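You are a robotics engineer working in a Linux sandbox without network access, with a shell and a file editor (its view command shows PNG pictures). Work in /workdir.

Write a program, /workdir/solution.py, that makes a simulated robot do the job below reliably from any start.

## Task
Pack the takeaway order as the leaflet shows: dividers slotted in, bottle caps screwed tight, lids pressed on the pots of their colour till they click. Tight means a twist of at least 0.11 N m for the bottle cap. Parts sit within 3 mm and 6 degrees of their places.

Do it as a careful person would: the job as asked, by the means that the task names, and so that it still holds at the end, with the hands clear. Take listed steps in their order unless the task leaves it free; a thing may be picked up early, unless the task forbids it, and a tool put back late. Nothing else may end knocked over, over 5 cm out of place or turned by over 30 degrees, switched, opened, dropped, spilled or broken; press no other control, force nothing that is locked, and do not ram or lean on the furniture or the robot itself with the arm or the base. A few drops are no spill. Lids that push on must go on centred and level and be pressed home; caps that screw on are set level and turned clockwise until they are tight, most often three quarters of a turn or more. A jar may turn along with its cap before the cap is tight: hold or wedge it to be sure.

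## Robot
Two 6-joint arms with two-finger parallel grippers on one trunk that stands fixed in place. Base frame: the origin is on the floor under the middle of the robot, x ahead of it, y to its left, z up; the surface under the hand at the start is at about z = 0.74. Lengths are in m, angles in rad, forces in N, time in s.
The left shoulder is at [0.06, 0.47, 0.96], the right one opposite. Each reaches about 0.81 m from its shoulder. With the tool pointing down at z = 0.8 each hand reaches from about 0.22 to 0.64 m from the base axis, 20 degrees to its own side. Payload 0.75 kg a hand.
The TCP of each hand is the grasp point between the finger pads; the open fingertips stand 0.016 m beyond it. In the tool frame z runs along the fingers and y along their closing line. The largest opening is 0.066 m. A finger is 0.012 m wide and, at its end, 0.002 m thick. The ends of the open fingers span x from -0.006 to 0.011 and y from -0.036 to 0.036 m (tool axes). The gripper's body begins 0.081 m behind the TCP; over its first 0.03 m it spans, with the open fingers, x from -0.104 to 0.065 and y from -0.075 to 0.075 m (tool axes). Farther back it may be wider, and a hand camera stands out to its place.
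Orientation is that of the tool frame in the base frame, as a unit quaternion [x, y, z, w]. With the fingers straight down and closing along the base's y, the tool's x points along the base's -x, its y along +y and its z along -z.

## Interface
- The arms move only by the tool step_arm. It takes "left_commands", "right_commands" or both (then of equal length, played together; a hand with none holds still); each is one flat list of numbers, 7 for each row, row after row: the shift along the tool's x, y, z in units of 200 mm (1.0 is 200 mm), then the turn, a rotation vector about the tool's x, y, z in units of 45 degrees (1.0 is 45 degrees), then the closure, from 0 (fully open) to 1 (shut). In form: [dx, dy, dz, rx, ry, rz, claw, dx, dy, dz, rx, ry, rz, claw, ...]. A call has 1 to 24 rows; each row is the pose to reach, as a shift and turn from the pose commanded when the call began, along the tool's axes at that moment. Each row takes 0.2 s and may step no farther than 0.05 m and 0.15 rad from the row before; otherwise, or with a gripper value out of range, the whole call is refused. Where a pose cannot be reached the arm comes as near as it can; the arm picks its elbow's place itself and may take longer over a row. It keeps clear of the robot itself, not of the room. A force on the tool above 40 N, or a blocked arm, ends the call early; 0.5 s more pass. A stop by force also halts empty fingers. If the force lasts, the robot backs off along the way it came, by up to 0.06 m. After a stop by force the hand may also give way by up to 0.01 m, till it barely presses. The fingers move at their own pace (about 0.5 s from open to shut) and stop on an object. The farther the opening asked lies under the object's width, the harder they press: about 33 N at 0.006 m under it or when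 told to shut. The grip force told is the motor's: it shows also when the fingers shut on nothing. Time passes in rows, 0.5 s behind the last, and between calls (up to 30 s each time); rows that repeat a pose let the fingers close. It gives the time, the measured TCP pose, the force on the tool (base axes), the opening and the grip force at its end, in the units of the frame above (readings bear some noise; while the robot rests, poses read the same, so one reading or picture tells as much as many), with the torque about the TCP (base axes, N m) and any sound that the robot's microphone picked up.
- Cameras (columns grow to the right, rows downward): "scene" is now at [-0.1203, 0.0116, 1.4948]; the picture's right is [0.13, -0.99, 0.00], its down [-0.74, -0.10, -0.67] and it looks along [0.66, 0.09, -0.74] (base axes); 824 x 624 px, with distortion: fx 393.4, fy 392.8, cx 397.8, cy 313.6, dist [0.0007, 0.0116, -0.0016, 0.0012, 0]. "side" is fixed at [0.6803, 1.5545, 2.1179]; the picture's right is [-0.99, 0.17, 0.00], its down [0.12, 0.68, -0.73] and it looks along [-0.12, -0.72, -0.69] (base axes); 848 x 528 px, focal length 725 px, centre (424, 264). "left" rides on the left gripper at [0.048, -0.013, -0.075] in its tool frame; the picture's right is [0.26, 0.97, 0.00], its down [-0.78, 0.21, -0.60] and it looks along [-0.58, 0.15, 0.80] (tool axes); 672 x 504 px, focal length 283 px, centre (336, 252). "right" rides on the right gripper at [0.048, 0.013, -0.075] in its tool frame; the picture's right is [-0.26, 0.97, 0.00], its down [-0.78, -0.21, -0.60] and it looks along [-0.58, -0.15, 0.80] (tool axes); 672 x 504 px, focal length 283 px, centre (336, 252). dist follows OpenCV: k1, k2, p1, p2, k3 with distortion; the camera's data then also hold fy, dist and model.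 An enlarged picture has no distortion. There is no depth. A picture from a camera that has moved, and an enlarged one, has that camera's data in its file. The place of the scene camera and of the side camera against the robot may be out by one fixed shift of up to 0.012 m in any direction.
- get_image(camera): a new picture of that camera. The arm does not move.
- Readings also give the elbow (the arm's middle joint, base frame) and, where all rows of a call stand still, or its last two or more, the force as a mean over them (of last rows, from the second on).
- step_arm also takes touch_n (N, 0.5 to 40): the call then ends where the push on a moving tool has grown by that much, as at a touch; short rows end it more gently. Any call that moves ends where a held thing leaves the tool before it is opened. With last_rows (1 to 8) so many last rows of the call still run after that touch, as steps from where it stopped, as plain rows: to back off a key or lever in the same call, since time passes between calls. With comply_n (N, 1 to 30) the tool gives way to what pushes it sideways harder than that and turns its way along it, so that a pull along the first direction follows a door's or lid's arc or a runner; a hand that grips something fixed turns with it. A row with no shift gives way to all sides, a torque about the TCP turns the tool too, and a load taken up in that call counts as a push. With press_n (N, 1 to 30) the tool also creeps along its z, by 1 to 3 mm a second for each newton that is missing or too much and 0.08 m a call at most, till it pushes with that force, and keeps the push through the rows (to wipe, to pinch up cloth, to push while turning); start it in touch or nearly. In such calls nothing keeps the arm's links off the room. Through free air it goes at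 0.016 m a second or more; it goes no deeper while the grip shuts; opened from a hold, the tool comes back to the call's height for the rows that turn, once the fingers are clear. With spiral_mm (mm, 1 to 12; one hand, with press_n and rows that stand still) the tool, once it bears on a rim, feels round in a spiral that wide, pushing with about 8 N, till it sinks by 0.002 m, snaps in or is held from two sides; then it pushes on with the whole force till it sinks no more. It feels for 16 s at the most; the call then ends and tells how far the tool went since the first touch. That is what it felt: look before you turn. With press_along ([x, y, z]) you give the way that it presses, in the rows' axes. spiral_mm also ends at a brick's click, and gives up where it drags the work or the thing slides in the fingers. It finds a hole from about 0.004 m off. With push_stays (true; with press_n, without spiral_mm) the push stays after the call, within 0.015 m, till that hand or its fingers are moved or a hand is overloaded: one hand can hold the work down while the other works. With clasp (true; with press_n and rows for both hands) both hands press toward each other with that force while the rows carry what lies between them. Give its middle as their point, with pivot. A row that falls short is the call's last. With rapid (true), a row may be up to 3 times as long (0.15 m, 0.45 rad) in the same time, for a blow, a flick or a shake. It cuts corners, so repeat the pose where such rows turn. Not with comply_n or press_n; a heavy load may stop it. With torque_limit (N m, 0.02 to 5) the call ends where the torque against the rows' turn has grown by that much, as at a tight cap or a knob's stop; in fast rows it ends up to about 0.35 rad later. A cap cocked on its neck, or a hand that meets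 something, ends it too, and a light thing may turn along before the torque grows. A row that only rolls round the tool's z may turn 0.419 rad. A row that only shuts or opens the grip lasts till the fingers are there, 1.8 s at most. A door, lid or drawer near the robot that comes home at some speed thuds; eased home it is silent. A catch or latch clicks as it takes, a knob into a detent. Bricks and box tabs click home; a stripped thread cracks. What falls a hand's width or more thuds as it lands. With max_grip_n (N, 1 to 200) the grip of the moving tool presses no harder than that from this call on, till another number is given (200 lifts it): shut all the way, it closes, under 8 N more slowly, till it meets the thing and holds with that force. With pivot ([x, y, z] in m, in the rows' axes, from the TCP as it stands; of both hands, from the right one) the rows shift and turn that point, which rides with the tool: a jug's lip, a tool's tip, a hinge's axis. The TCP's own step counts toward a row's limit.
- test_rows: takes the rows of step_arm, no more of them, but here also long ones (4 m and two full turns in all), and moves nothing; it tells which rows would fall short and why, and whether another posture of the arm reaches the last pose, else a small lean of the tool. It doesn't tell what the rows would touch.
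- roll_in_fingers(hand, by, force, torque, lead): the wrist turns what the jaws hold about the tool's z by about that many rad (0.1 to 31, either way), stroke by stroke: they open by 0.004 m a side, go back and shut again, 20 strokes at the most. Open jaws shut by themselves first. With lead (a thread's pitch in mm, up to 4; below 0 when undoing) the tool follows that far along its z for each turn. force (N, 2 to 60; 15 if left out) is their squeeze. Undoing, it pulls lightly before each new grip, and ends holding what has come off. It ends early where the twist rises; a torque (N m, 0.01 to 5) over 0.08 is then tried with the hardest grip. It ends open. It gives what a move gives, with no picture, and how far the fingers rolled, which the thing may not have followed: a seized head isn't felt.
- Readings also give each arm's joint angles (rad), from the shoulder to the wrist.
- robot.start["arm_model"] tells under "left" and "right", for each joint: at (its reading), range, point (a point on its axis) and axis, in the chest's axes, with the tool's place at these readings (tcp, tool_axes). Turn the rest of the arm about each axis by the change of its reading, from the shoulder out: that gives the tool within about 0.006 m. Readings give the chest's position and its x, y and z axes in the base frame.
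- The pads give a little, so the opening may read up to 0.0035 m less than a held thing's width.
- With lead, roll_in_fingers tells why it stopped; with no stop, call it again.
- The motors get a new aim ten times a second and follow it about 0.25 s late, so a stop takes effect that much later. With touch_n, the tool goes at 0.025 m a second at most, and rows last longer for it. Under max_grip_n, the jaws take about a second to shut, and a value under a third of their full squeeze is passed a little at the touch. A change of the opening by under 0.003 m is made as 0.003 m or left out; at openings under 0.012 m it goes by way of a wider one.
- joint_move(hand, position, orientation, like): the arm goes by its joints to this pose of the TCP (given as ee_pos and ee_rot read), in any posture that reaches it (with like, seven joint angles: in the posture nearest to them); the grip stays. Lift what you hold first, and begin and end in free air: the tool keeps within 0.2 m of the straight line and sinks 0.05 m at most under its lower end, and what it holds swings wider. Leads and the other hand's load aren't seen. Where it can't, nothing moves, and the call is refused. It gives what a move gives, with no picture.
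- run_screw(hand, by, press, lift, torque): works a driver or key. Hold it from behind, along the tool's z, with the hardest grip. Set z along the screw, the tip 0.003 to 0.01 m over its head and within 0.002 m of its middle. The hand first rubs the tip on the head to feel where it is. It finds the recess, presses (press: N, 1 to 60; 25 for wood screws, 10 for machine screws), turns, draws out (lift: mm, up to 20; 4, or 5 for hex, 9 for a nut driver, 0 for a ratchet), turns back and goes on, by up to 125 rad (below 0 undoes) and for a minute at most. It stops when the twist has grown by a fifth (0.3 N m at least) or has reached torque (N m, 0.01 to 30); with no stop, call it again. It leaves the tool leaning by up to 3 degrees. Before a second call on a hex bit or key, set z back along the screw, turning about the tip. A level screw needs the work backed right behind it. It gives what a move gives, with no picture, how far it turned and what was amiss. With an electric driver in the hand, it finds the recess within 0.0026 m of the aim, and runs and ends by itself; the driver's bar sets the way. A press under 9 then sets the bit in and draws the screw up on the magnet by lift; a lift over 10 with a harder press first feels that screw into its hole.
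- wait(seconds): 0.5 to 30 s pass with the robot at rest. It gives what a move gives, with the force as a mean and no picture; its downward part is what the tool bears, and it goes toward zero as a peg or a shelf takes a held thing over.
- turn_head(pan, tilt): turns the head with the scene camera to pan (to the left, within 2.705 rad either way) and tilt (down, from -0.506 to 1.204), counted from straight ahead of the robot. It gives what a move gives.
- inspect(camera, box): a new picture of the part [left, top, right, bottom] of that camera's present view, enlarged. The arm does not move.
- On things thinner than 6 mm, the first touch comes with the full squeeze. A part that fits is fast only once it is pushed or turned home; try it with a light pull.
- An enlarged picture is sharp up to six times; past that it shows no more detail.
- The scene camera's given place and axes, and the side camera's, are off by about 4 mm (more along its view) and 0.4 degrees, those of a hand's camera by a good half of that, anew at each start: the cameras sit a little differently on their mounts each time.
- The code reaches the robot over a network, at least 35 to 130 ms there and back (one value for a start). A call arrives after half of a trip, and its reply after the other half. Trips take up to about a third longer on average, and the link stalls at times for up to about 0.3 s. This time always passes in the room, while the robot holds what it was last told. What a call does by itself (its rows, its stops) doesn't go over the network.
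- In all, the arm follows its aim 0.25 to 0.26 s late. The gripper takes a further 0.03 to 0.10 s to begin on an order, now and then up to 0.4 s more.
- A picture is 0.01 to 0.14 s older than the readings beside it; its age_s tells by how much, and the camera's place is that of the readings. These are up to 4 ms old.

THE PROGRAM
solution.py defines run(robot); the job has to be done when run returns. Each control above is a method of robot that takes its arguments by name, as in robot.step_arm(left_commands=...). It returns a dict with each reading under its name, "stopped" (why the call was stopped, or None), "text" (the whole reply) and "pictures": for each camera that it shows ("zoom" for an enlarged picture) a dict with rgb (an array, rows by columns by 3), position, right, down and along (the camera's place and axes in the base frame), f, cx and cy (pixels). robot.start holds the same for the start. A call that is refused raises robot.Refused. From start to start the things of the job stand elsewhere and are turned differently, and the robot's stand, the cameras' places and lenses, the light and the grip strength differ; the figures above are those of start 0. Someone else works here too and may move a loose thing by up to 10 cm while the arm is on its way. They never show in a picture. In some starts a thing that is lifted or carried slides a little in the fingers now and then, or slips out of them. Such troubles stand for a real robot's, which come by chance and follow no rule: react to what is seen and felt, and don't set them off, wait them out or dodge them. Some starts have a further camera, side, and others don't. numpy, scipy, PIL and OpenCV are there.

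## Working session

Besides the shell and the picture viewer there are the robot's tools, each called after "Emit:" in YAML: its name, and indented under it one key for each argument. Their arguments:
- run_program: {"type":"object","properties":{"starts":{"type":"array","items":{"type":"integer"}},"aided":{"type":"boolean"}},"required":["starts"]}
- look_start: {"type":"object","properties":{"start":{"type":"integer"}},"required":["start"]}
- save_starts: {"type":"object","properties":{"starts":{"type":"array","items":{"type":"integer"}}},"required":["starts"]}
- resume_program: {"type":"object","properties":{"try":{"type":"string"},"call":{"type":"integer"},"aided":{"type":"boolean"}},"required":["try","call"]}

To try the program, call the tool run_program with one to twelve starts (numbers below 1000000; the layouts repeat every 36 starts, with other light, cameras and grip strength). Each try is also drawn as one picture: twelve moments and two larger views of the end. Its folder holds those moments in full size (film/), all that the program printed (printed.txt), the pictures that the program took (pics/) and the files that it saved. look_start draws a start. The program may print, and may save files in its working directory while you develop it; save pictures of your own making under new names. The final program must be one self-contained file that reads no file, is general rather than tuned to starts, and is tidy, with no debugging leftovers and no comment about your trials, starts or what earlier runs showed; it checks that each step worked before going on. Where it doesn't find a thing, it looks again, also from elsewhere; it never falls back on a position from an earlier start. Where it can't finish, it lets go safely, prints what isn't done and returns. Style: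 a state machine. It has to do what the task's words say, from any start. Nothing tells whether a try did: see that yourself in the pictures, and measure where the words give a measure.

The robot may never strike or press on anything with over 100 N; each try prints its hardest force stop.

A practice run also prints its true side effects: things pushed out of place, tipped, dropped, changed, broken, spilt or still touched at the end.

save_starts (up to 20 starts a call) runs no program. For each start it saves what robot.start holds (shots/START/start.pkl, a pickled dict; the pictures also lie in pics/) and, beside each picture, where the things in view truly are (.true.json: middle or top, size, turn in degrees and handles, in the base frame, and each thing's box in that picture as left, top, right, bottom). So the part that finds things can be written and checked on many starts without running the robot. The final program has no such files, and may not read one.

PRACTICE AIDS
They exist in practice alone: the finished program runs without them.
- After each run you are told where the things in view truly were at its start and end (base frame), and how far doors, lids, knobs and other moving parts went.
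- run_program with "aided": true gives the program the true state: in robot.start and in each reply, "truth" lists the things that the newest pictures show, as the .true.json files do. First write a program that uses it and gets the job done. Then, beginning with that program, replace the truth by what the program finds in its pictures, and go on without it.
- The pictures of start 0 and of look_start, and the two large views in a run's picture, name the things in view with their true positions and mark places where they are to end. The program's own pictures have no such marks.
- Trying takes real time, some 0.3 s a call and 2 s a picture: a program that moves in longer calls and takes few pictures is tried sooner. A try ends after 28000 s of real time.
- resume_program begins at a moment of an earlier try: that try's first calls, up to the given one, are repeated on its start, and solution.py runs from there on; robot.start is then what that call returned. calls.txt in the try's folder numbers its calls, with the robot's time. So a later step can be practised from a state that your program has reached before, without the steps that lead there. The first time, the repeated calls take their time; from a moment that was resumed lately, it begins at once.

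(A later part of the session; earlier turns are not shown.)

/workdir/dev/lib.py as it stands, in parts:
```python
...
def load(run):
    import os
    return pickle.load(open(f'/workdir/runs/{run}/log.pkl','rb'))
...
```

```bash
cd /workdir; sed -n 1,620p src/80_job.py
```

```text
# --------------------------------------------------------------------------------------------------------- job

TABLE_VIEWS = [box((200, 800), (-600, 820), (740, 860))] + [box((200, 800), ys, (740, 800))
                                                            for ys in ((-220, 380), (-620, -100), (260, 840))]
CARRIER_VIEW = box((-140, 140), (-70, 70), (0, 90))
IN_HAND = np.array([1, 0.5, 1, 15, 25, 10]) * MM
SAG = 20 * MM           # by how much a held thing may slide unseen
BLOCKED = 12.0          # N
WALL = 31 * MM          # above the carrier's floor
SLANT = 4.5 * DEG
SLANT_PATH = np.array([(-4, 0, 44), (-4, 0, 31.5), (2, 0, 30.5), (5, 0, 22.5), (4.5, 0, 22.5)]) * MM
GENTLE, FIRM = 12, 22   # N, on a cap that is run down and on one that is tightened
TIGHT, SURE = 0.11, 0.165       # N m that a cap needs, and that it is given at the last
STOPS = 2               # strokes that a tight cap has to resist
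MOST_TROUBLES, MOST_IN_A_ROW = 40, 12


class State(Enum):
    SURVEY = auto()
    SEARCH = auto()
    ARRANGE = auto()
    CHOOSE = auto()
    APPROACH = auto()
    GRIP = auto()
    TIP = auto()
    DRAG = auto()
    PUT_BACK = auto()
    CARRY = auto()
    SLANT_IN = auto()
    SET = auto()
    BACK_OUT = auto()
    SCREW = auto()
    PRESS = auto()
    RELEASE = auto()
    CHECK = auto()
    RECOVER = auto()
    REVIEW = auto()
    GIVE_UP = auto()
    LET_DOWN = auto()
    REPORT = auto()
    DONE = auto()


WINDING_UP = {State.GIVE_UP: State.LET_DOWN, State.LET_DOWN: State.REPORT, State.REPORT: State.DONE}


def watching(target, at):
    """A pose of the tool from which the hand's camera has a target in view, clear of the fingers."""
    d = np.subtract(target, at)
    return pose(pointing(np.arctan2(d[1], d[0]), np.arctan2(np.hypot(*d[:2]), -d[2]) - 22 * DEG), at)


class Job:
    """The state machine. Each state is the method of its name, which returns the next state."""

    def __init__(self, robot):
        self.world = World(robot)
        self.steps = leaflet_steps()
        self.slots = list(itertools.chain(*self.steps))
        self.state = State.SURVEY
        self.move = None
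        self.parked = set()
        self.missed = set()                 # things that the last search has not found
        self.arranged = self.reviewed = False
        self.troubles = self.streak = 0     # in all, and since the last move that went well

    def run(self):
        while self.state is not State.DONE:
            self.step()

    def step(self):
        try:
            self.state = getattr(self, self.state.name.lower())()
        except Exception as trouble:
            print(f'{self.state.name.lower()}: {trouble}')
            self.state = self.after_trouble()

    def after_trouble(self):
        """Whatever has gone wrong, the job goes on while there is hope, and else ends with the hands empty."""
        self.troubles, self.streak = self.troubles + 1, self.streak + 1
        hopeless = self.troubles > MOST_TROUBLES or self.streak > MOST_IN_A_ROW
        return WINDING_UP.get(self.state, State.GIVE_UP if hopeless else State.RECOVER)

    # ---- motion

    def follow(self, arm, joints):
        self.parked.discard(arm)
        low, high = np.minimum(JOINT_LOW, arm.reading), np.maximum(JOINT_HIGH, arm.reading)
        if np.abs(joints - np.clip(joints, low, high)).max() > 0.04:
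            raise Trouble('the way is out of reach')
        reply = arm.follow(joints)
        if reply['stopped']:
            raise Trouble(reply['stopped'])
        if arm.held and not arm.grips:
            raise Trouble(f'the {arm.held.kind} has left the fingers')

    def go(self, arm, path):
        self.follow(arm, arm.joints_for(np.array(resample([arm.pose, *path], 0.036, 0.12, ease=True))))

    def travel(self, arm, goal):
        """Takes the tool, over everything, to above a goal, with room for what it holds to slide down."""
        load = carry(arm.held.local, arm.held.shape.skin) if arm.held else np.zeros((0, 3))
        load = np.concatenate([load, load - SAG * arm.pose[2, :3]])
        path = find_path(arm, goal, load, self.world.obstacles() + self.other(arm).bodies())
        if path is None:
            raise Trouble('there is no free way')
        if path[0, 2, 3] > arm.pose[2, 3] + 8 * MM:
            self.go(arm, path[:1])
        self.go(arm, path[1:])

    def park(self, arm):
        """Takes a hand out of the way, to its own side, without tipping what it holds."""
        if arm in self.parked:
            return
        if arm.held:
            x, y, _ = arm.held.position - arm.base.position
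            swing = arm.base.pose @ spin(-np.arctan2(y, x)) @ inv(arm.base.pose)
            self.travel(arm, shift(z=CRUISE + 0.02 - arm.held.position[2]) @ swing @ arm.pose)
        else:
            self.travel(arm, watching([0.43, 0.08, 0.76], [0.25, 0.48 * arm.side, 1.1]))
        self.parked.add(arm)

    def other(self, arm):
        return self.world.arms[arm is self.world.arms[0]]

    def reach(self, arm, frame, goal, speed=0.03):
        """Moves a frame that is fixed in the tool straight to a goal, at so much a row."""
        far = norm((arm.pose @ frame - goal)[:3, 3]) > 2 * speed
        self.follow(arm, arm.joints_for(np.array(resample([arm.pose, goal @ inv(frame)], speed, 0.1, ease=far))))

    def settle(self, arm, frame, goal, tolerance, slack):
        """Brings such a frame to a goal, within a tolerance along the goal's x and y, and a slack in height."""
        for _ in range(6):
            miss = carry(inv(level(goal)), (arm.pose @ frame)[:3, 3])
            fix = arm.wrist_fix(frame, goal)
            near = abs(miss[2]) < slack and np.abs(fix - arm.reading).max() < 0.03
            there = near and np.all(np.abs(miss[:2]) < tolerance) and lean_of(inv(goal) @ arm.pose @ frame) < 1.2 * DEG
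            if there or arm.force[2] > BLOCKED:
                return
            if near and lean_of(inv(goal) @ arm.pose_at(fix) @ frame) < 1 * DEG:
                self.follow(arm, [fix])
            else:
                self.reach(arm, frame, goal, 0.012)

    # ---- looking

    def look_over(self, views):
        """Takes some pictures, each given by camera and region. Returns the things that showed in any of them."""
        seen = set()
        for camera, region in views:
            self.world.look(camera, region, self.move and self.move.thing)
            seen |= {thing for thing in self.world.things if thing.fit and thing.fit.good}
        return seen

    def sight(self, within):
        """Makes sure that the thing still stands about where it was. Where the hand's camera can't, the others help."""
        world, arm, thing, planned = self.world, self.move.arm, self.move.thing, self.move.thing.position
        others = [] if world.in_view(arm.camera, thing) else [world.scene, self.other(arm).camera]
        seen = self.look_over([(arm.camera, None)] + [(camera, thing.region(2)) for camera in others])
        if not thing.known or thing not in seen or norm(thing.position - planned) > within:
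            raise Trouble(f'the {thing.kind} is not where it was')

    def watch(self, closely=True):
        """Looks at the held thing over its place. A long one points away from its hand's camera, so the others help."""
        move, world, planned = self.move, self.world, self.move.target
        place = carry(world.carrier.pose, CARRIER_VIEW) if move.slot else [move.target[:3, 3]]
        region = np.concatenate([move.thing.region(1.3), place])
        others = [] if move.thing.shape.round and not self.streak else [world.scene, self.other(move.arm).camera]
        seen = self.look_over([(camera, region) for camera in others] + [(move.arm.camera, None)])
        if move.onto and (not move.onto.known or norm((move.target - planned)[:3, 3]) > 15 * MM):
            raise Trouble(f'the {move.onto.kind} is not where it was')
        if closely and move.thing not in seen and self.streak < 2:
            raise Trouble(f'the {move.thing.kind} does not show in the fingers')
        if closely and move.onto and not seen & {world.carrier, *world.riders(world.carrier)}:
            raise Trouble(f'the {move.onto.kind} does not show')

    # ---- handling

    def take(self):
        """Lowers the open fingers round the thing, with a last look on the way, and closes them."""
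        move = self.move
        arm, thing, grip, frame = move.arm, move.thing, move.grip, inv(move.grasp)
        room = np.array([4, np.clip((arm.opening / MM - grip.width) / 2 - 2.5, 1, 3)]) * MM
        above = shift(z=max(self.world.top(thing) - grip.height * MM, 0) + 7 * MM)
        self.reach(arm, frame, above @ move.source, 0.012)
        self.sight(4 * MM)
        self.settle(arm, frame, above @ move.source, room, 4 * MM)
        self.settle(arm, frame, move.source, np.array([2, 1.2]) * MM, 2 * MM)
        arm.grip(0, max_grip_n=grip.force)
        if not max(grip.width - 5, 0.5) < arm.opening / MM < grip.width + (25 if move.purpose is Purpose.TIP else 3):
            raise Trouble(f'the fingers have missed the {thing.kind}')

    def let_go(self, arm, grip):
        arm.lag = np.clip(arm.lag, -FRICTION, FRICTION)
        arm.grip(max(grip.width * MM, arm.opening) + grip.slack * MM)
        arm.held = None
        self.go(arm, within_reach(arm, shift(z=grip.rise) @ arm.pose[None]))

    def holds_as_planned(self, hover):
        """Whether the held thing has slid so little that the move can still take it from above its place down to it."""
        move = self.move
        slid = to_twist(move.grasp @ move.thing.local)
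        tools = np.array([hover @ move.target, move.target]) @ inv(move.thing.local)
        return norm(slid[:3]) < 12 * MM and norm(slid[3:]) < 10 * DEG and move.arm.reaches(tools).all()

    def gates(self):
        return np.array(self.move.grip.gates if self.move.slot else ()).reshape(-1, 3) * MM

    def height(self):
        return (self.move.thing.pose - self.move.target)[2, 3]

    def foot(self):
        """The heights of the held divider's two lower corners."""
        half = self.move.thing.shape.size[0] / 2
        return carry(inv(self.move.target) @ self.move.thing.pose, [[half, 0, 0], [-half, 0, 0]])[:, 2]

    def sink(self, to, below):
        """Lowers the held thing to a height, leaning on it a little if need be. Tells if it got below another."""
        move = self.move
        for extra in (0, 2 * MM, 4 * MM):
            self.reach(move.arm, move.thing.local, shift(z=to - extra) @ move.target, 0.006)
            if self.height() < below or move.arm.force[2] > BLOCKED:
                break
        return self.height() < below

    def line_up(self, height, tolerance, slack):
        move = self.move
        self.settle(move.arm, move.thing.local, shift(z=height) @ move.target, tolerance, slack)

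    def enter(self, gate, *tolerance):
        """Lines the held thing up just above an opening and lowers it through; if it catches, once more from there."""
        self.line_up(gate + 6 * MM, tolerance, 3 * MM)
        if self.sink(gate - 6 * MM, gate - 3 * MM):
            return True
        self.line_up(self.height(), tolerance, 3 * MM)
        return self.sink(gate - 6 * MM, gate - 3 * MM)

    def land(self):
        """Takes the held thing down to its place. What nothing guides is lined up once more as it all but touches."""
        move, kind = self.move, self.move.thing.kind
        if move.slot and (move.slot.below or 'divider' in kind):
            return 'lid' in kind or self.sink(-1 * MM, 2 * MM)
        self.line_up(4 * MM, 2.5 * MM, 2 * MM)
        if not move.slot:
            return self.sink(-1 * MM, 1.5 * MM)
        if not self.sink(1.2 * MM, 2.5 * MM):
            return False
        self.line_up(self.height(), 0.6 * MM, 2 * MM)
        return True

    def rewatch(self):
        """A thing that has touched may have shifted in the fingers, and the carrier on the table."""
        self.world.carrier.loosen(sigmas(1.5, 0, 0, 0.7))
        self.move.thing.loosen(0.5 * SLIDE)
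        self.watch()

    def seat(self):
        """Takes the move's thing to be at its goal."""
        move, thing = self.move, self.move.thing
        if move.slot:
            thing.reset(move.onto, move.place @ spin(move.set_turn), move.grip.play)
            move.slot.fill(thing)
        else:
            thing.attach(None)
            thing.loosen(sigmas(1, 1.5, 1.5, 1))
            if thing.slot:
                thing.slot.empty()

    def clicked(self):
        return 'lid' in self.move.thing.kind and any(word in self.world.sounds for word in ('snap', 'click'))

    def expect_fallen(self, thing):
        """A thing that has slipped out is expected in the place below the hand, if any, or else on the table."""
        move, (parent, local) = self.move, thing.origin
        thing.parent.held = None
        if move and move.slot and move.thing is thing and norm((move.target - thing.pose)[:2, 3]) < 0.02:
            self.seat()
        elif parent is self.world.rack and norm((parent.pose @ local - thing.pose)[:2, 3]) < 0.02:
            thing.reset(parent, local, GRIPS[thing.kind].play)
        else:
            self.world.lose(thing)

    # ---- states

    def survey(self):
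        """Looks over the table with the hands out of the way. A thing in trouble that doesn't show counts as lost."""
        world, thing = self.world, self.move and self.move.thing
        for arm in sorted(world.arms, key=lambda arm: arm.held is not None):
            self.park(arm)
        world.lose(world.carrier)
        seen = self.look_over([(world.scene, region) for region in TABLE_VIEWS])
        seen |= self.look_over([(arm.camera, None) for arm in world.arms])
        if thing and thing.known and thing not in seen:
            region, absent = thing.region(2), False
            for camera in world.cameras:
                seen |= self.look_over([(camera, region)])
                absent |= world.gone(thing)
            if thing not in seen and not thing.carried_by and (absent or thing.parent is None):
                world.lose(thing)
        return State.SEARCH if world.missing() else State.ARRANGE

    def search(self):
        """Looks for what is missing with the hands' cameras, from several places above the table."""
        world = self.world
        for arm in world.arms:
            for x, y, ahead in ((0.3, 0.6, 0.12), (0.36, 0.42, 0.25), (0.28, 0.28, 0.08), (0.33, 0.14, 0.22)):
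                if world.missing() and not arm.held:
                    self.travel(arm, watching([x + ahead, (1.4 * y - 0.2) * arm.side, TABLE], [x, y * arm.side, 1.03]))
                    self.look_over([(arm.camera, None), (world.scene, TABLE_VIEWS[2 + (arm.side > 0)])])
            self.park(arm)
        if not world.carrier.known:
            raise Trouble('the carrier is nowhere to be seen')
        self.missed = set(world.missing())
        return State.ARRANGE

    def arrange(self):
        """Either long side of the carrier may be its back: takes the one that leaves the hands more room."""
        if self.arranged:
            return State.CHOOSE
        world, costs = self.world, []
        for flip in FLIPS:
            planner, cost = Planner(world, absent=world.things[1:]), 0.0
            for slot in self.slots:
                cost += min(planner.tightness(slot, flip), 100) * (3 if slot.kind == 'cap' else 1)
                planner.coming.append((SHAPES[slot.kind].body, world.carrier.pose @ spin(flip) @ slot.in_carrier))
            costs.append(cost)
        for slot in self.slots:
            if not slot.below:
                slot.place = spin(FLIPS[np.argmin(costs)]) @ slot.place
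        self.arranged = True
        return State.CHOOSE

    def due(self, held):
        """The slots to work on: those for what is in a hand, else what is begun, else those of the present step."""
        if held and held.slot:
            return [held.slot]
        if held:
            unfilled = ([slot for slot in step if slot.due and not slot.thing] for step in self.steps)
            return [slot for slot in next(filter(None, unfilled), []) if slot.kind == held.kind]
        for step in [[slot for slot in self.slots if slot.below and slot.thing]] + self.steps:
            slots = [slot for slot in step if slot.due]
            if slots:
                return [slot for slot in slots if slot.thing][:1] or slots
        return []

    def choose(self):
        """Of the slots that are due, the one that is hardest to fill comes first. A review follows every step."""
        if not self.missed.issuperset(self.world.missing()):
            return State.SURVEY
        planner = Planner(self.world, min(2.0 * self.streak, 6))
        held = planner.holder and planner.holder.held
        self.move = None if held or self.streak > 2 else planner.rescue(self.steps)
        if self.move:
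            return State.APPROACH
        slots = self.due(held)
        begun = any(slot.tries for step in self.steps if set(slots) & set(step) for slot in step)
        if not (held or begun or self.reviewed):
            return State.REVIEW
        if not (held or slots):
            return State.REPORT
        moves = {slot: planner.next_move(slot) for slot in slots}
        slot = max(moves, key=lambda slot: (np.isfinite(moves[slot].cost), moves[slot].cost), default=None)
        self.move = moves[slot] if slot else Move(np.inf)
        self.reviewed = False
        if slot and np.isinf(self.move.cost):
            slot.tries, slot.nudges = slot.tries + 5, slot.nudges + 2 * (slot.thing is not None)
        elif slot:
            slot.tries += 1
        if held and np.isinf(self.move.cost):
            self.move = planner.relay(held)
        if np.isinf(self.move.cost):
            self.move = None
            for thing in [] if held or slot.thing else planner.free_things(slot.kind):
                self.world.lose(thing.root)
            raise Trouble(f'no hand can get at the {(slot or held).kind}')
        return State.CARRY if self.move.arm.held else State.APPROACH

    def approach(self):
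        move = self.move
        arm, grip = move.arm, move.grip
        if not self.other(arm).held:
            self.park(self.other(arm))
        arm.set_opening(grip.opening_for(move.thing) * MM)
        self.travel(arm, shift(z=grip.rise) @ move.source @ move.grasp)
        for _ in range(3):
            self.sight(15 * MM)
            hover = shift(z=grip.rise) @ move.source
            if norm((arm.pose @ inv(move.grasp) - hover)[:3, 3]) < 8 * MM:
                break
            self.reach(arm, inv(move.grasp), hover, 0.015)
        return {Purpose.SCREW: State.SCREW, Purpose.PRESS: State.PRESS}.get(move.purpose, State.GRIP)

    def grip(self):
        move, world = self.move, self.world
        arm, thing, giver = move.arm, move.thing, move.thing.carried_by
        self.take()
        if move.purpose in (Purpose.TIP, Purpose.DRAG):
            return State[move.purpose.name]
        off = to_twist(move.grasp @ inv(arm.pose) @ thing.pose @ spin(move.pick_turn))
        for rider in world.riders(thing):
            rider.local = spin(-move.pick_turn) @ rider.local
        thing.origin = thing.parent, thing.local
        thing.reset(arm, inv(move.grasp) @ from_twist(off * [1, 0, 1, 0, 1, 0]), IN_HAND)
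        arm.held, thing.steady, world.sounds = thing, False, ''
        if move.purpose is Purpose.NUDGE:
            move.slot.nudges += 1
            world.look(arm.camera, focus=thing)
            return State.SET
        if giver:
            self.let_go(giver, move.grip)
            self.park(giver)
        else:
            self.go(arm, [shift(z=0.03) @ arm.pose])
        world.look(arm.camera, focus=thing)
        sunk = (move.grasp @ thing.local)[2, 3] < -12 * MM
        return State.PUT_BACK if sunk and thing.origin[0] is None else State.CARRY

    def put_back(self):
        """A thing that has all but slid out of the fingers is set down where it was, to be gripped anew."""
        move = self.move
        self.move = replace(move, onto=None, slot=None, place=move.thing.origin[1], set_turn=move.pick_turn)
        self.land()
        self.release()
        raise Trouble(f'the {move.thing.kind} has slid in the fingers')

    def tip(self):
        """A toast that is gripped aslant is drawn towards the hand, so that it tips into line with the fingers."""
        move, world = self.move, self.world
        arm, thing, start = move.arm, move.thing, move.arm.pose
        tilt = np.arctan2(move.grasp[1, 2], -move.grasp[2, 2])
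        R, edge = turn(0, -tilt) @ move.grasp[:3, :3], shift(y=-np.sign(tilt) * move.grip.width * MM / 2)
        in_line = inv(pose(R, carry(move.grasp, PAD) * [1, 0, 1] - R @ PAD))
        tipped = move.source @ edge @ pose(turn(0, tilt)) @ inv(edge) @ inv(in_line)
        for _ in range(3):
            arm.follow(arm.joints_for(np.array(resample([arm.pose, tipped], 0.004, 0.1))))
            arm.grip(0)
            if arm.opening < (move.grip.width + 2) * MM:
                break
        if arm.opening > (move.grip.width + 6) * MM:
            self.reach(arm, np.eye(4), start, 0.005)
            raise Trouble(f'the {thing.kind} does not tip')
        sunk = TABLE - carry(arm.pose @ in_line, thing.shape.body.corners)[:, 2].min()
        thing.origin = thing.parent, thing.local
        thing.reset(arm, in_line @ shift(z=sunk / np.cos(tilt)), sigmas(3, 5, 4, 2))
        arm.held = thing
        self.go(arm, [shift(z=0.03) @ arm.pose])
        self.look_over([(arm.camera, None), (world.scene, thing.region(2)), (arm.camera, None)])
        return State.CHOOSE

    def drag(self):
        """Slides the carrier or the rack over the table."""
        move = self.move
        arm, thing, hold = move.arm, move.thing, inv(move.arm.pose) @ move.source
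        self.follow(arm, arm.joints_for(np.array(resample([arm.pose, move.target @ inv(hold)], 0.005, 0.03))))
        thing.put_on_table(arm.pose @ hold @ spin(-move.pick_turn))
        return State.RELEASE

    def carry(self):
        move = self.move
        arm, thing = move.arm, move.thing
        hover = shift(z=self.gates()[:, 0].max(initial=0) + 10 * MM)
        self.park(self.other(arm))
        self.travel(arm, hover @ move.target @ inv(thing.local))
        if move.purpose is Purpose.OFFER:
            self.reach(arm, thing.local, move.target, 0.015)
            self.look_over([(camera, thing.region(1.5)) for camera in (self.world.scene, self.other(arm).camera)])
            return State.CHOOSE
        self.watch(closely=False)
        for _ in range(3):
            if not self.holds_as_planned(hover):
                return State.CHOOSE
            self.reach(arm, thing.local, hover @ move.target, 0.015)
            self.watch()
            if norm((thing.pose - hover @ move.target)[:3, 3]) < 5 * MM and self.holds_as_planned(hover):
                return State.SLANT_IN if move.slot and thing.kind == 'short divider' else State.SET
        return State.CHOOSE

    def slant_in(self):
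        """A short divider all but fills the carrier's width. One end goes in first and takes its wall along, till
        the other end has passed the opposite wall."""
        move, carrier = self.move, self.world.carrier
        arm, thing = move.arm, move.thing
        near = np.copysign(1, carry(move.grasp, PAD)[0])
        for end in (near, -near):
            path = pose(turn(1, end * SLANT * np.array([1, 1, 1, 1, 0])), SLANT_PATH * [end, 1, 1])
            if arm.reaches(move.target @ path @ inv(thing.local), 0.02).all():
                break
        self.settle(arm, thing.local, move.target @ path[0], np.array([2, 1]) * MM, 4 * MM)
        self.reach(arm, thing.local, move.target @ path[1], 0.005)
        self.settle(arm, thing.local, move.target @ path[1], np.array([2.5, 1.5]) * MM, 1.5 * MM)
        self.rewatch()
        if self.foot().min() > WALL - 1 * MM or lean_of(inv(move.target @ path[1]) @ thing.pose) > 4 * DEG:
            return State.BACK_OUT
        tools = move.target @ path[2:] @ inv(thing.local)
        self.follow(arm, arm.joints_for(np.array(resample([arm.pose, *tools], 0.003, 0.04))))
        carrier.local = pose(p=path[-1, 0, 3] * move.target[:3, 0]) @ carrier.local
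        self.rewatch()
        return State.SET if self.foot().max() < WALL - 3 * MM else State.BACK_OUT

    def set(self):
        """Takes the thing down through every opening that is still below it, to its place."""
        gates = self.gates()
        if all(self.enter(*gate) for gate in gates[gates[:, 0] < self.height()]) and self.land():
            return State.RELEASE
        return State.RELEASE if self.move.purpose is Purpose.NUDGE else State.BACK_OUT

    def back_out(self):
        """A thing that has caught goes straight up again, and its way is planned anew."""
        arm = self.move.arm
        arm.relax()
        self.go(arm, [shift(z=max(self.gates()[:, 0], default=6 * MM) + 4 * MM) @ arm.pose])
        self.move.thing.loosen(SLIDE)
        self.rewatch()
        return State.CHOOSE

    def screw(self):
        """One stroke, which ends where the cap resists. The hand bears down, so that the bottle stays put."""
        move = self.move
        arm, slot, snug = move.arm, move.slot, move.slot.snug
        self.take()
        push = Push(arm, inv(move.grasp) @ shift(x=carry(move.grasp @ inv(arm.pose), move.thing.position)[0]))
        start, turned = level(arm.pose @ push.frame), 0.0
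        for end in np.linspace(0, move.span, 1 + int(np.ceil(move.span / (61 * DEG))))[1:]:
            push.build(start @ spin(-turned), FIRM if snug else GENTLE)
            angles = np.linspace(turned, end, 2 + int((end - turned) / (7.6 * DEG)))
            goals = shift(z=-PITCH * angles / (2 * np.pi)) @ start @ spin(-angles)
            stopped = push.step(goals, push.force, torque_limit=SURE if snug and slot.stops else TIGHT)['stopped']
            turned += wrap(yaw_of(start) - yaw_of(arm.pose @ push.frame) - turned)
            if stopped:
                break
        slot.turned += turned
        resisted = stopped or slot.turned > RUN_DOWN + 30 * DEG and arm.torque[2] > SURE
        slot.stops = slot.stops + 1 if resisted else slot.stops * snug
        arm.slacken(np.zeros(6))
        return State.RELEASE

    def press(self):
        """Presses on the lid's middle with the shut fingers, ever harder, till it clicks."""
        move = self.move
        arm, frame = move.arm, inv(move.grasp)
        self.settle(arm, frame, shift(z=4 * MM) @ move.source, 1.5 * MM, 2 * MM)
        self.reach(arm, frame, shift(z=-2 * MM) @ move.source, 0.006)
        push, spot = Push(arm, frame), arm.pose @ frame
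        for force in range(6, 31, 3):
            if self.clicked() or push.step(np.array([spot, spot]), force)['stopped']:
                break
        arm.slacken(np.zeros(6))
        return State.RELEASE

    def release(self):
        move = self.move
        if move.arm.held:
            self.seat()
        self.let_go(move.arm, move.grip)
        return State.CHECK

    def check(self):
        """Looks at what the hand has left, and at what it may have disturbed."""
        move, world = self.move, self.world
        if move.slot:
            world.carrier.loosen(sigmas(2, 0, 0, 1))
            for thing in world.riders(world.carrier):
                near = thing is move.thing or move.thing.rides_on(thing)
                thing.loosen(GRIPS[thing.kind].play * (0.6 if near else 0.15) * (not thing.fast))
        seen = self.look_over([(move.arm.camera, None)])
        if move.thing not in seen:
            raise Trouble(f'the {move.thing.kind} does not show where it was left')
        if move.purpose is Purpose.SCREW and move.slot.stops >= STOPS:
            move.slot.stops -= 1
            if move.thing.local[2, 3] > (CAP_REST + CAP_SEAT) / 2:
                raise Trouble('the cap resists before it is down')
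            move.slot.fasten()
        elif move.slot and self.clicked():
            move.slot.fasten()
        elif move.purpose is Purpose.PRESS:
            move.slot.stops += 1
            raise Trouble(f'the {move.thing.kind} has not clicked')
        self.streak = 0
        return State.CHOOSE

    def recover(self):
        """Stops pushing, opens hands that carry nothing, and doubts the poses of the things that were in play."""
        move, world = self.move, self.world
        for arm in world.arms:
            if arm not in self.parked:
                arm.relax()
            if arm.held:
                arm.grip(0)
            if arm.held and not arm.grips:
                self.expect_fallen(arm.held)
            if not arm.held and arm not in self.parked:
                arm.grip(arm.opening + 9 * MM)
        if move:
            roots = {thing.root for thing in (move.thing, move.onto) if thing and not thing.carried_by}
            for thing in roots:
                thing.loosen(in_axes_of(thing.pose, ON_TABLE * FLAT))
            if move.thing not in roots and not move.thing.fast:
                move.thing.loosen(2 * (SLIDE if move.thing.carried_by else GRIPS[move.thing.kind].play))
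        return State.SURVEY

    def review(self):
        """With the hands clear, measures every part afresh."""
        world = self.world
        for arm in world.arms:
            self.park(arm)
        world.carrier.loosen(sigmas(2, 0, 0, 1))
        for thing in world.riders(world.carrier):
            thing.loosen(0.5 * GRIPS[thing.kind].play * (not thing.fast))
        self.look_over([(camera, carry(world.carrier.pose, CARRIER_VIEW)) for camera in world.cameras])
        self.reviewed = True
        return State.CHOOSE

    def give_up(self):
        """Takes what a hand still holds to above a free spot on the table."""
        for arm in self.world.arms:
            arm.relax()
            if arm.held and not arm.grips:
                self.expect_fallen(arm.held)
```

```bash
cd /workdir; sed -n 175,420p src/75_order.py
```

```text
class Planner:
    """Chooses moves from what the world holds, or would hold if some things were absent and other bodies had come.

    With some whim, it doesn't always choose the same.
    """

    def __init__(self, world, whim=0.0, absent=(), coming=()):
        self.world, self.whim, self.absent, self.coming = world, whim, absent, list(coming)
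        self.holder = next((arm for arm in world.arms if arm.held), None)
        self.holding = self.holder and GRIPS[self.holder.held.kind].only(inv(self.holder.held.local))
        self.picking = functools.cache(self.picking)

    def obstacles(self, thing):
        return self.world.obstacles(thing, *self.absent) + self.coming

    def picking(self, arm, thing, grip):
        if arm is self.holder or self.holder and norm(thing.position - OFFER[:3, 3]) > 0.03:
            return np.full((len(grip.grasps), 1), 0 if arm is self.holder else np.inf)
        if self.holder:
            hand = np.concatenate([finger_points(self.holder.opening), palm_points(self.holder)])
            border = arm.side * ((arm.side * carry(self.holder.pose, hand)[:, 1]).max() + 4 * MM)
            cost = meeting(arm, thing, grip, level(thing.pose), border)
        else:
            M = at_rest(thing.pose)
            cost = stances(arm, thing, grip, M, grip.opening_for(thing), self.obstacles(thing), grip.rise)
        return cost + self.whim * self.world.rng.random(cost.shape)

    def first_leg(self, arm, thing):
        grips = ON_ITS_SIDE if thing.lies else GRIPS
        grip = self.holding if arm is self.holder else grips[thing.kind]
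        return arm, grip, self.picking(arm, thing, grip)

    def setting(self, thing, M, arm, grip):
        """A stretched arm is too rough for fine work, so it costs more here than where a thing is picked."""
        elbow = arm.joints_for(level(M) @ spin(turns_of(thing))[None] @ grip.grasps[:, None])[..., 2]
        cost = stances(arm, thing, grip, level(M), grip.width + grip.slack, self.obstacles(thing), 0.05)
        return cost + (np.maximum(1.25 - elbow, 0) / 0.35) ** 2

    def effort(self, thing):
        return min(least(self.first_leg(arm, thing)) for arm in self.world.arms)

    def tightness(self, slot, flip=0.0):
        """What it costs at the least to work at a slot, with the order turned in the carrier by some angle."""
        thing, grip = slot.thing or next(t for t in self.world.things if t.kind == slot.kind), GRIPS[slot.kind]
        M = self.world.carrier.pose @ spin(flip) @ slot.in_carrier
        return min(least((arm, grip, self.setting(thing, M, arm, grip))) for arm in self.world.arms)

    def loose_things(self):
        return [thing for thing in self.world.things[3:] if thing.known and thing.parent is None]

    def free_things(self, kind):
        if self.holder:
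            return [self.holder.held]
        return [thing for thing in self.world.things if thing.kind == kind and thing.known and not thing.slot]

    def next_move(self, slot):
        """The next move for a slot; where that is hard, dragging the carrier or the rack may come first."""
        move, world = self.work_on(slot), self.world
        if move.cost < 3 * RELAY_COST or self.holder:
            return move
        drag = self.drag(world.carrier, lambda planner: planner.tightness(slot))
        racked = [thing for thing in self.free_things(slot.kind) if thing.parent is world.rack]
        if racked and not (drag or slot.thing):
            drag = self.drag(world.rack, lambda planner: min(map(planner.effort, racked)))
        return drag or move

    def drag(self, thing, cost_of):
        """A move that drags the carrier or the rack a little way, if that brings some cost down by enough."""
        world, grip, start = self.world, GRIPS[thing.kind], thing.pose
        load = np.concatenate([carry(inv(start) @ t.pose, t.shape.skin) for t in [thing, *world.riders(thing)]])

        def holds():
            planner = Planner(world, coming=[(t.shape.body, t.pose) for t in world.riders(thing)])
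            return np.array([planner.picking(arm, thing, grip) for arm in world.arms])

        best, bound, picking = None, cost_of(self) - 2 * RELAY_COST, holds() + grip.awkward[:, None]
        for M, room in zip(start @ DRAGS, clearance(start @ DRAGS, load, self.obstacles(thing))):
            thing.local, cost = M, picking + 3 - room / 0.01 + (apart(M, start) ** 2).sum()
            stays = np.all(apart(M, thing.home) <= np.maximum(apart(start, thing.home), 1))
            if cost.min() < bound and stays and room > 4 * MM and world.on_table(thing.region(0.8)).all():
                cost = cost + holds() + cost_of(Planner(world))
                if cost.min() < bound:
                    bound, (side, k, flip) = cost.min(), np.unravel_index(cost.argmin(), cost.shape)
                    best = Move(RELAY_COST + bound, thing, world.arms[side], grip, grip.grasps[k], FLIPS[flip],
                                FLIPS[flip], place=M, purpose=Purpose.DRAG)
        thing.local = start
        return best

    def work_on(self, slot):
        onto = slot.below.thing if slot.below else self.world.carrier
        if slot.thing is None or self.holder:
            move = self.fill(slot, onto.pose @ slot.place)
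            if move.cost > 4 * RELAY_COST and not self.holder:
                move = cheapest([move, self.clear(slot, onto.pose @ slot.place)])
            if move.place is not None:
                return move
        elif slot.below is None or slot.askew:
            closed = self.world.closures(slot.thing)
            grip = GRIPS[slot.kind] if not closed else BY_CAP if slot.kind == 'bottle' else BY_LID
            move = replace(self.on_the_spot(slot.thing, grip), purpose=Purpose.BRING if slot.askew else Purpose.NUDGE)
        elif slot.kind == 'cap':
            most = 45 * DEG if slot.snug else RUN_DOWN - slot.turned
            move = cheapest(self.stroke(arm, slot.thing, most) for arm in self.world.arms)
        else:
            move = replace(self.on_the_spot(slot.thing, THUMB), purpose=Purpose.PRESS)
        if slot.thing and move.thing and not self.holder:
            turned = yaw_of(move.source) - yaw_of(onto.pose @ slot.place)
            move.set_turn = turned if slot.thing.shape.round else np.pi * np.round(turned / np.pi)
        return replace(move, onto=onto, place=slot.place, slot=slot)

    def on_the_spot(self, thing, grip):
        pickings = {arm: self.picking(arm, thing, grip) for arm in self.world.arms}
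        return cheapest(join(arm, thing, grip, cost, cost) for arm, cost in pickings.items())

    def stroke(self, arm, cap, most):
        """The grasp from which an arm can turn a cap far clockwise, up to some angle, with little effort."""
        cost, count = self.picking(arm, cap, TWIST), len(HEADINGS)
        along = cost[:, (np.arange(count)[:, None] - np.arange(count)) % count]
        steps = np.arange(count)
        effort = np.cumsum(np.where(along < 12, along, np.inf), -1) / (steps + 1) + TWIST.awkward[:, None, None]
        useful = (steps >= 4) & (HEADINGS < most + 1 * DEG)
        effort = np.where(useful, 0.5 * effort + count / np.maximum(steps, 1), np.inf)
        k, first, length = np.unravel_index(effort.argmin(), effort.shape)
        return Move(effort.min(), cap, arm, TWIST, TWIST.grasps[k], HEADINGS[first], purpose=Purpose.SCREW,
                    span=HEADINGS[length])

    def fill(self, slot, M):
        """The best first move towards filling a slot, whose pose is M."""
        things = self.free_things(slot.kind)
        setting = functools.cache(lambda arm, grip: self.setting(things[0], M, arm, grip))
        best = cheapest(join(arm, thing, grip, picking, setting(arm, grip)) for thing in things
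                        for arm, grip, picking in [self.first_leg(arm, thing) for arm in self.world.arms])
        if not things or best.cost < RELAY_COST + 4:
            return best
        last_legs = [(arm, GRIPS[slot.kind], setting(arm, GRIPS[slot.kind])) for arm in self.world.arms]
        pass_on = self.offer if 'divider' in slot.kind else self.relay
        best = cheapest([best] + [pass_on(thing, last_legs) for thing in things])
        if np.isinf(best.cost) and slot.kind == 'toast' and not self.holder:
            tip = cheapest(replace(self.on_the_spot(thing, TIPPING), place=thing.pose) for thing in things)
            return replace(tip, cost=tip.cost + min(map(least, last_legs)), purpose=Purpose.TIP)
        return best

    def offer(self, thing, last_legs):
        """A move that holds the thing out to the other hand."""
        ways = zip([self.first_leg(arm, thing) for arm in self.world.arms], last_legs[::-1])
        moves = [detour(thing, legs, [meeting(arm, thing, grip, OFFER, border) for arm, grip, _ in legs], OFFER)
                 for legs in ways for border in np.array([-40, -25, -10, 0, 10, 25, 40]) * MM]
        return replace(cheapest(moves), purpose=Purpose.OFFER)

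    def clear(self, slot, M):
        """A move that takes away a neighbour which keeps the hands off a slot or off what it needs."""
        places = np.array([M[:3, 3]] + [thing.position for thing in self.free_things(slot.kind)])
        moves = []
        for thing in self.loose_things():
            if thing.kind != slot.kind and norm(places - thing.position, axis=1).min() < NEAR:
                rest = Planner(self.world, absent=[thing]).fill(slot, M).cost
                if rest < 3 * RELAY_COST:
                    move = self.relay(thing, shunned=places)
                    moves.append(replace(move, cost=move.cost + rest))
        return cheapest(moves)

    def rescue(self, steps):
        """A move that takes a thing away from where the filled carrier would keep the hands off it, if there is one."""
        absent, coming, carrier = [], [], self.world.carrier.pose
        for step in steps:
            coming += [(SHAPES[slot.kind].body, carrier @ slot.in_carrier) for slot in step if not slot.thing]
            things = [thing for thing in self.loose_things() if any(thing.kind == slot.kind for slot in step)]
            for thing in things:
                later = Planner(self.world, 0.0, absent, coming).effort(thing)
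                if later > 2 * RELAY_COST and later > self.effort(thing) + 2 * RELAY_COST:
                    move = self.relay(thing, shunned=[M[:3, 3] for _, M in coming])
                    if move.cost < min(later, 5 * RELAY_COST):
                        return move
            absent += things
        return None

    def relay(self, thing, last_legs=(), shunned=()):
        """A move to a free spot on the table, from which another grasp can take the thing on.

        A fallen thing that can't be stood up at once is first laid with its top towards the robot.
        """
        first_legs = [self.first_leg(arm, thing) for arm in self.world.arms]
        legs = [min(choice, key=least) for choice in (first_legs, last_legs) if choice]
        move = self.to_free_spot(thing, np.eye(4), legs, shunned)
        if np.isinf(move.cost) and thing.lies:
            grip = GRIPS[thing.kind]
            legs = [legs[0], (legs[0][0], grip, np.zeros((len(grip.grasps), 1)))]
            move = self.to_free_spot(thing, spin(np.pi) @ thing.shape.lying, legs, shunned)
        return move

    def to_free_spot(self, thing, rest, legs, shunned):
        spots, obstacles = self.free_spots(thing, rest), self.obstacles(thing)
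        crowding = 3 - clearance(spots, thing.shape.skin, obstacles) / 0.01
        for place in shunned:
            crowding = crowding + np.maximum(NEAR - norm(spots[:, :2, 3] - place[:2], axis=1), 0) / 0.01
        turns = HEADINGS[::4] if thing.shape.round and not fallen(rest) else FLIPS
        turned = spots[:, None, None] @ spin(turns)[:, None]
        bound = crowding + sum((reach_cost(arm, turned @ grip.grasps, 0.05).min(1) + grip.awkward + other.min(1)).min(1)
                               for arm, grip, other in legs)
        best = Move(np.inf)
        for k in np.argsort(bound)[:20]:
            if bound[k] + RELAY_COST < best.cost:
                there = [stances(arm, thing, grip, spots[k], grip.width + grip.spare, obstacles, grip.rise)
                         for arm, grip, _ in legs]
                move = detour(thing, legs, there, spots[k])
                best = cheapest([best, replace(move, cost=move.cost + crowding[k])])
        return best

    def free_spots(self, thing, rest):
        """Poses on the table with room round them."""
        x, y = np.meshgrid(*[np.arange(a, b, 0.02) for a, b in zip(TABLE_LOW, TABLE_HIGH)])
        yaws = np.zeros(1) if thing.shape.round else np.arange(6) * np.pi / 6
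        spots = upright(np.c_[x.ravel(), y.ravel(), np.full(x.size, TABLE)][:, None], yaws).reshape(-1, 4, 4) @ rest
        spots = spots[self.world.on_table(carry(spots, thing.shape.body.corners * [0.6, 1, 1])).all(1)]
        return spots[clearance(spots, thing.shape.skin, self.obstacles(thing)) > 0.01]
```

```bash
cd /workdir; awk '$2>930 && $2<1130 {printf "%s:%s:%s ", $1,$2,substr($4,1,4)}' runs/042_start228/calls.txt; echo; ls runs/042_start228/pics | sed -n '1,8p'; python3 - <<'E'
import json,glob,os
fs=sorted(glob.glob('runs/042_start228/pics/*.json'),key=lambda f:int(os.path.basename(f).split('_')[0]))
print(len(fs)); print(json.load(open(fs[-5])))
print([os.path.basename(f)[:-5] for f in fs[-130:]])
E
```

```text
694:931.3:step 695:931.4:get_ 696:933.0:step 697:934.0:step 698:935.5:step 699:935.6:get_ 700:937.2:step 701:938.0:step 702:938.8:step 703:939.6:step 704:940.4:step 705:941.2:step 706:941.9:step 707:942.7:step 708:943.5:step 709:944.3:step 710:945.1:step 711:946.1:step 712:947.3:step 713:947.3:get_ 714:953.8:step 715:955.2:step 716:955.3:insp 717:955.5:insp 718:956.2:insp 719:962.8:step 720:964.6:step 721:964.6:get_ 722:965.7:step 723:965.8:get_ 724:966.9:step 725:967.7:step 726:968.5:step 727:969.2:step 728:970.8:step 729:972.0:step 730:972.1:get_ 731:973.2:step 732:978.8:step 733:980.9:step 734:981.0:get_ 735:984.2:step 736:984.3:get_ 737:985.6:step 738:986.6:step 739:988.2:step 740:989.0:step 741:989.8:step 742:990.8:step 743:992.0:step 744:992.0:get_ 745:994.7:step 746:999.5:step 747:999.6:get_ 748:1000.5:step 749:1000.6:get_ 750:1001.7:step 751:1001.8:get_ 752:1002.8:step 753:1004.6:step 754:1005.8:step 755:1005.9:get_ 756:1007.0:step 757:1011.4:step 758:1011.5:get_ 759:1014.9:step 760:1015.0:get_ 761:1016.5:step 762:1017.5:step 763:1019.1:step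 764:1019.9:step 765:1020.6:step 766:1021.6:step 767:1022.8:step 768:1022.9:get_ 769:1025.6:step 770:1028.8:step 771:1028.9:get_ 772:1029.8:step 773:1029.9:get_ 774:1031.0:step 775:1031.0:get_ 776:1032.1:step 777:1033.7:step 778:1034.9:step 779:1035.0:get_ 780:1036.1:step 781:1038.9:step 782:1039.7:step 783:1040.5:step 784:1041.5:step 785:1046.9:step 786:1048.1:step 787:1048.2:insp 788:1052.9:insp 789:1053.2:insp 790:1053.4:insp 791:1053.6:get_ 792:1053.9:get_ 793:1057.2:insp 794:1062.3:insp 795:1062.6:insp 796:1062.7:insp 797:1062.9:get_ 798:1063.2:get_ 799:1066.8:insp 800:1071.8:insp 801:1072.1:insp 802:1072.3:insp 803:1072.5:get_ 804:1072.8:get_ 805:1076.1:insp 806:1081.0:insp 807:1081.2:insp 808:1081.4:insp 809:1081.5:get_ 810:1081.8:get_ 811:1087.6:step 812:1089.0:step 813:1089.1:get_ 814:1090.1:step 815:1090.2:get_ 816:1091.3:step 817:1091.4:get_ 818:1092.5:step 819:1094.0:step 820:1095.2:step 821:1095.3:get_ 822:1096.4:step 823:1100.6:step 824:1100.7:insp 825:1101.1:insp 826:1101.5:get_ 827:1105.0:step 828:1105.1:insp 829:1105.5:insp 830:1105.9:get_ 831:1107.3:step 832:1108.3:step 833:1109.9:step 834:1110.7:step 835:1111.7:step 836:1112.9:step 837:1113.0:get_ 838:1115.3:step 839:1120.7:step 840:1122.1:step 841:1122.2:insp 842:1122.5:insp 843:1123.0:insp 
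000_left.json
000_left.png
000_right.json
000_right.png
000_scene.json
000_scene.png
000_side.json
000_side.png
305
{'position': [0.3629, -0.0743, 0.9285], 'right': [-0.469, 0.8825, 0.0349], 'down': [0.7053, 0.3505, 0.6161], 'along': [0.5315, 0.3135, -0.7869], 'f': 282.9, 'cx': 336.0, 'cy': 252.0, 'age_s': 0.03}
['579_left', '583_left', '585_left', '587_left', '598_left', '601_left', '603_left', '605_left', '617_left', '621_left', '623_left', '625_left', '628_left', '642_left', '645_left', '647_left', '649_left', '653_left', '656_left', '659_left', '665_left', '669_left', '671_left', '673_left', '690_left', '695_left', '697_left', '709_left', '714_left', '716_left', '727_left', '730_left', '732_left', '743_left', '746_left', '748_left', '750_left', '755_left', '769_left', '772_zoom', '773_zoom', '774_zoom', '777_right', '779_right', '786_right', '790_right', '793_right', '801_right', '804_right', '806_right', '808_right', '812_right', '815_right', '817_right', '825_right', '828_right', '830_right', '832_right', '836_right', '845_zoom', '846_zoom', '847_zoom', '848_zoom', '849_left', '850_right', '851_zoom', '852_zoom', '853_zoom', '854_zoom', '855_left', '856_right', '857_zoom', '858_zoom', '859_zoom', '860_zoom', '861_left', '862_right', '863_zoom', '864_zoom', '865_zoom', '866_zoom', '867_left', '868_right', '871_right', '873_right', '876_right', '880_right', '883_zoom', '884_zoom', '885_right', '887_zoom', '888_zoom', '889_right', '896_right', '900_zoom', '901_zoom', '902_zoom', '905_right', '907_right', '909_right', '913_right', '916_right', '919_right', '926_right', '929_right', '931_right', '942_right', '944_right', '946_right', '948_right', '953_right', '956_right', '958_right', '964_right', '967_right', '970_right', '981_right', '984_right', '986_right', '988_right',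 '992_right', '995_right', '997_right', '1002_right', '1005_right', '1007_right', '1018_right', '1022_zoom', '1023_zoom', '1024_zoom']
```

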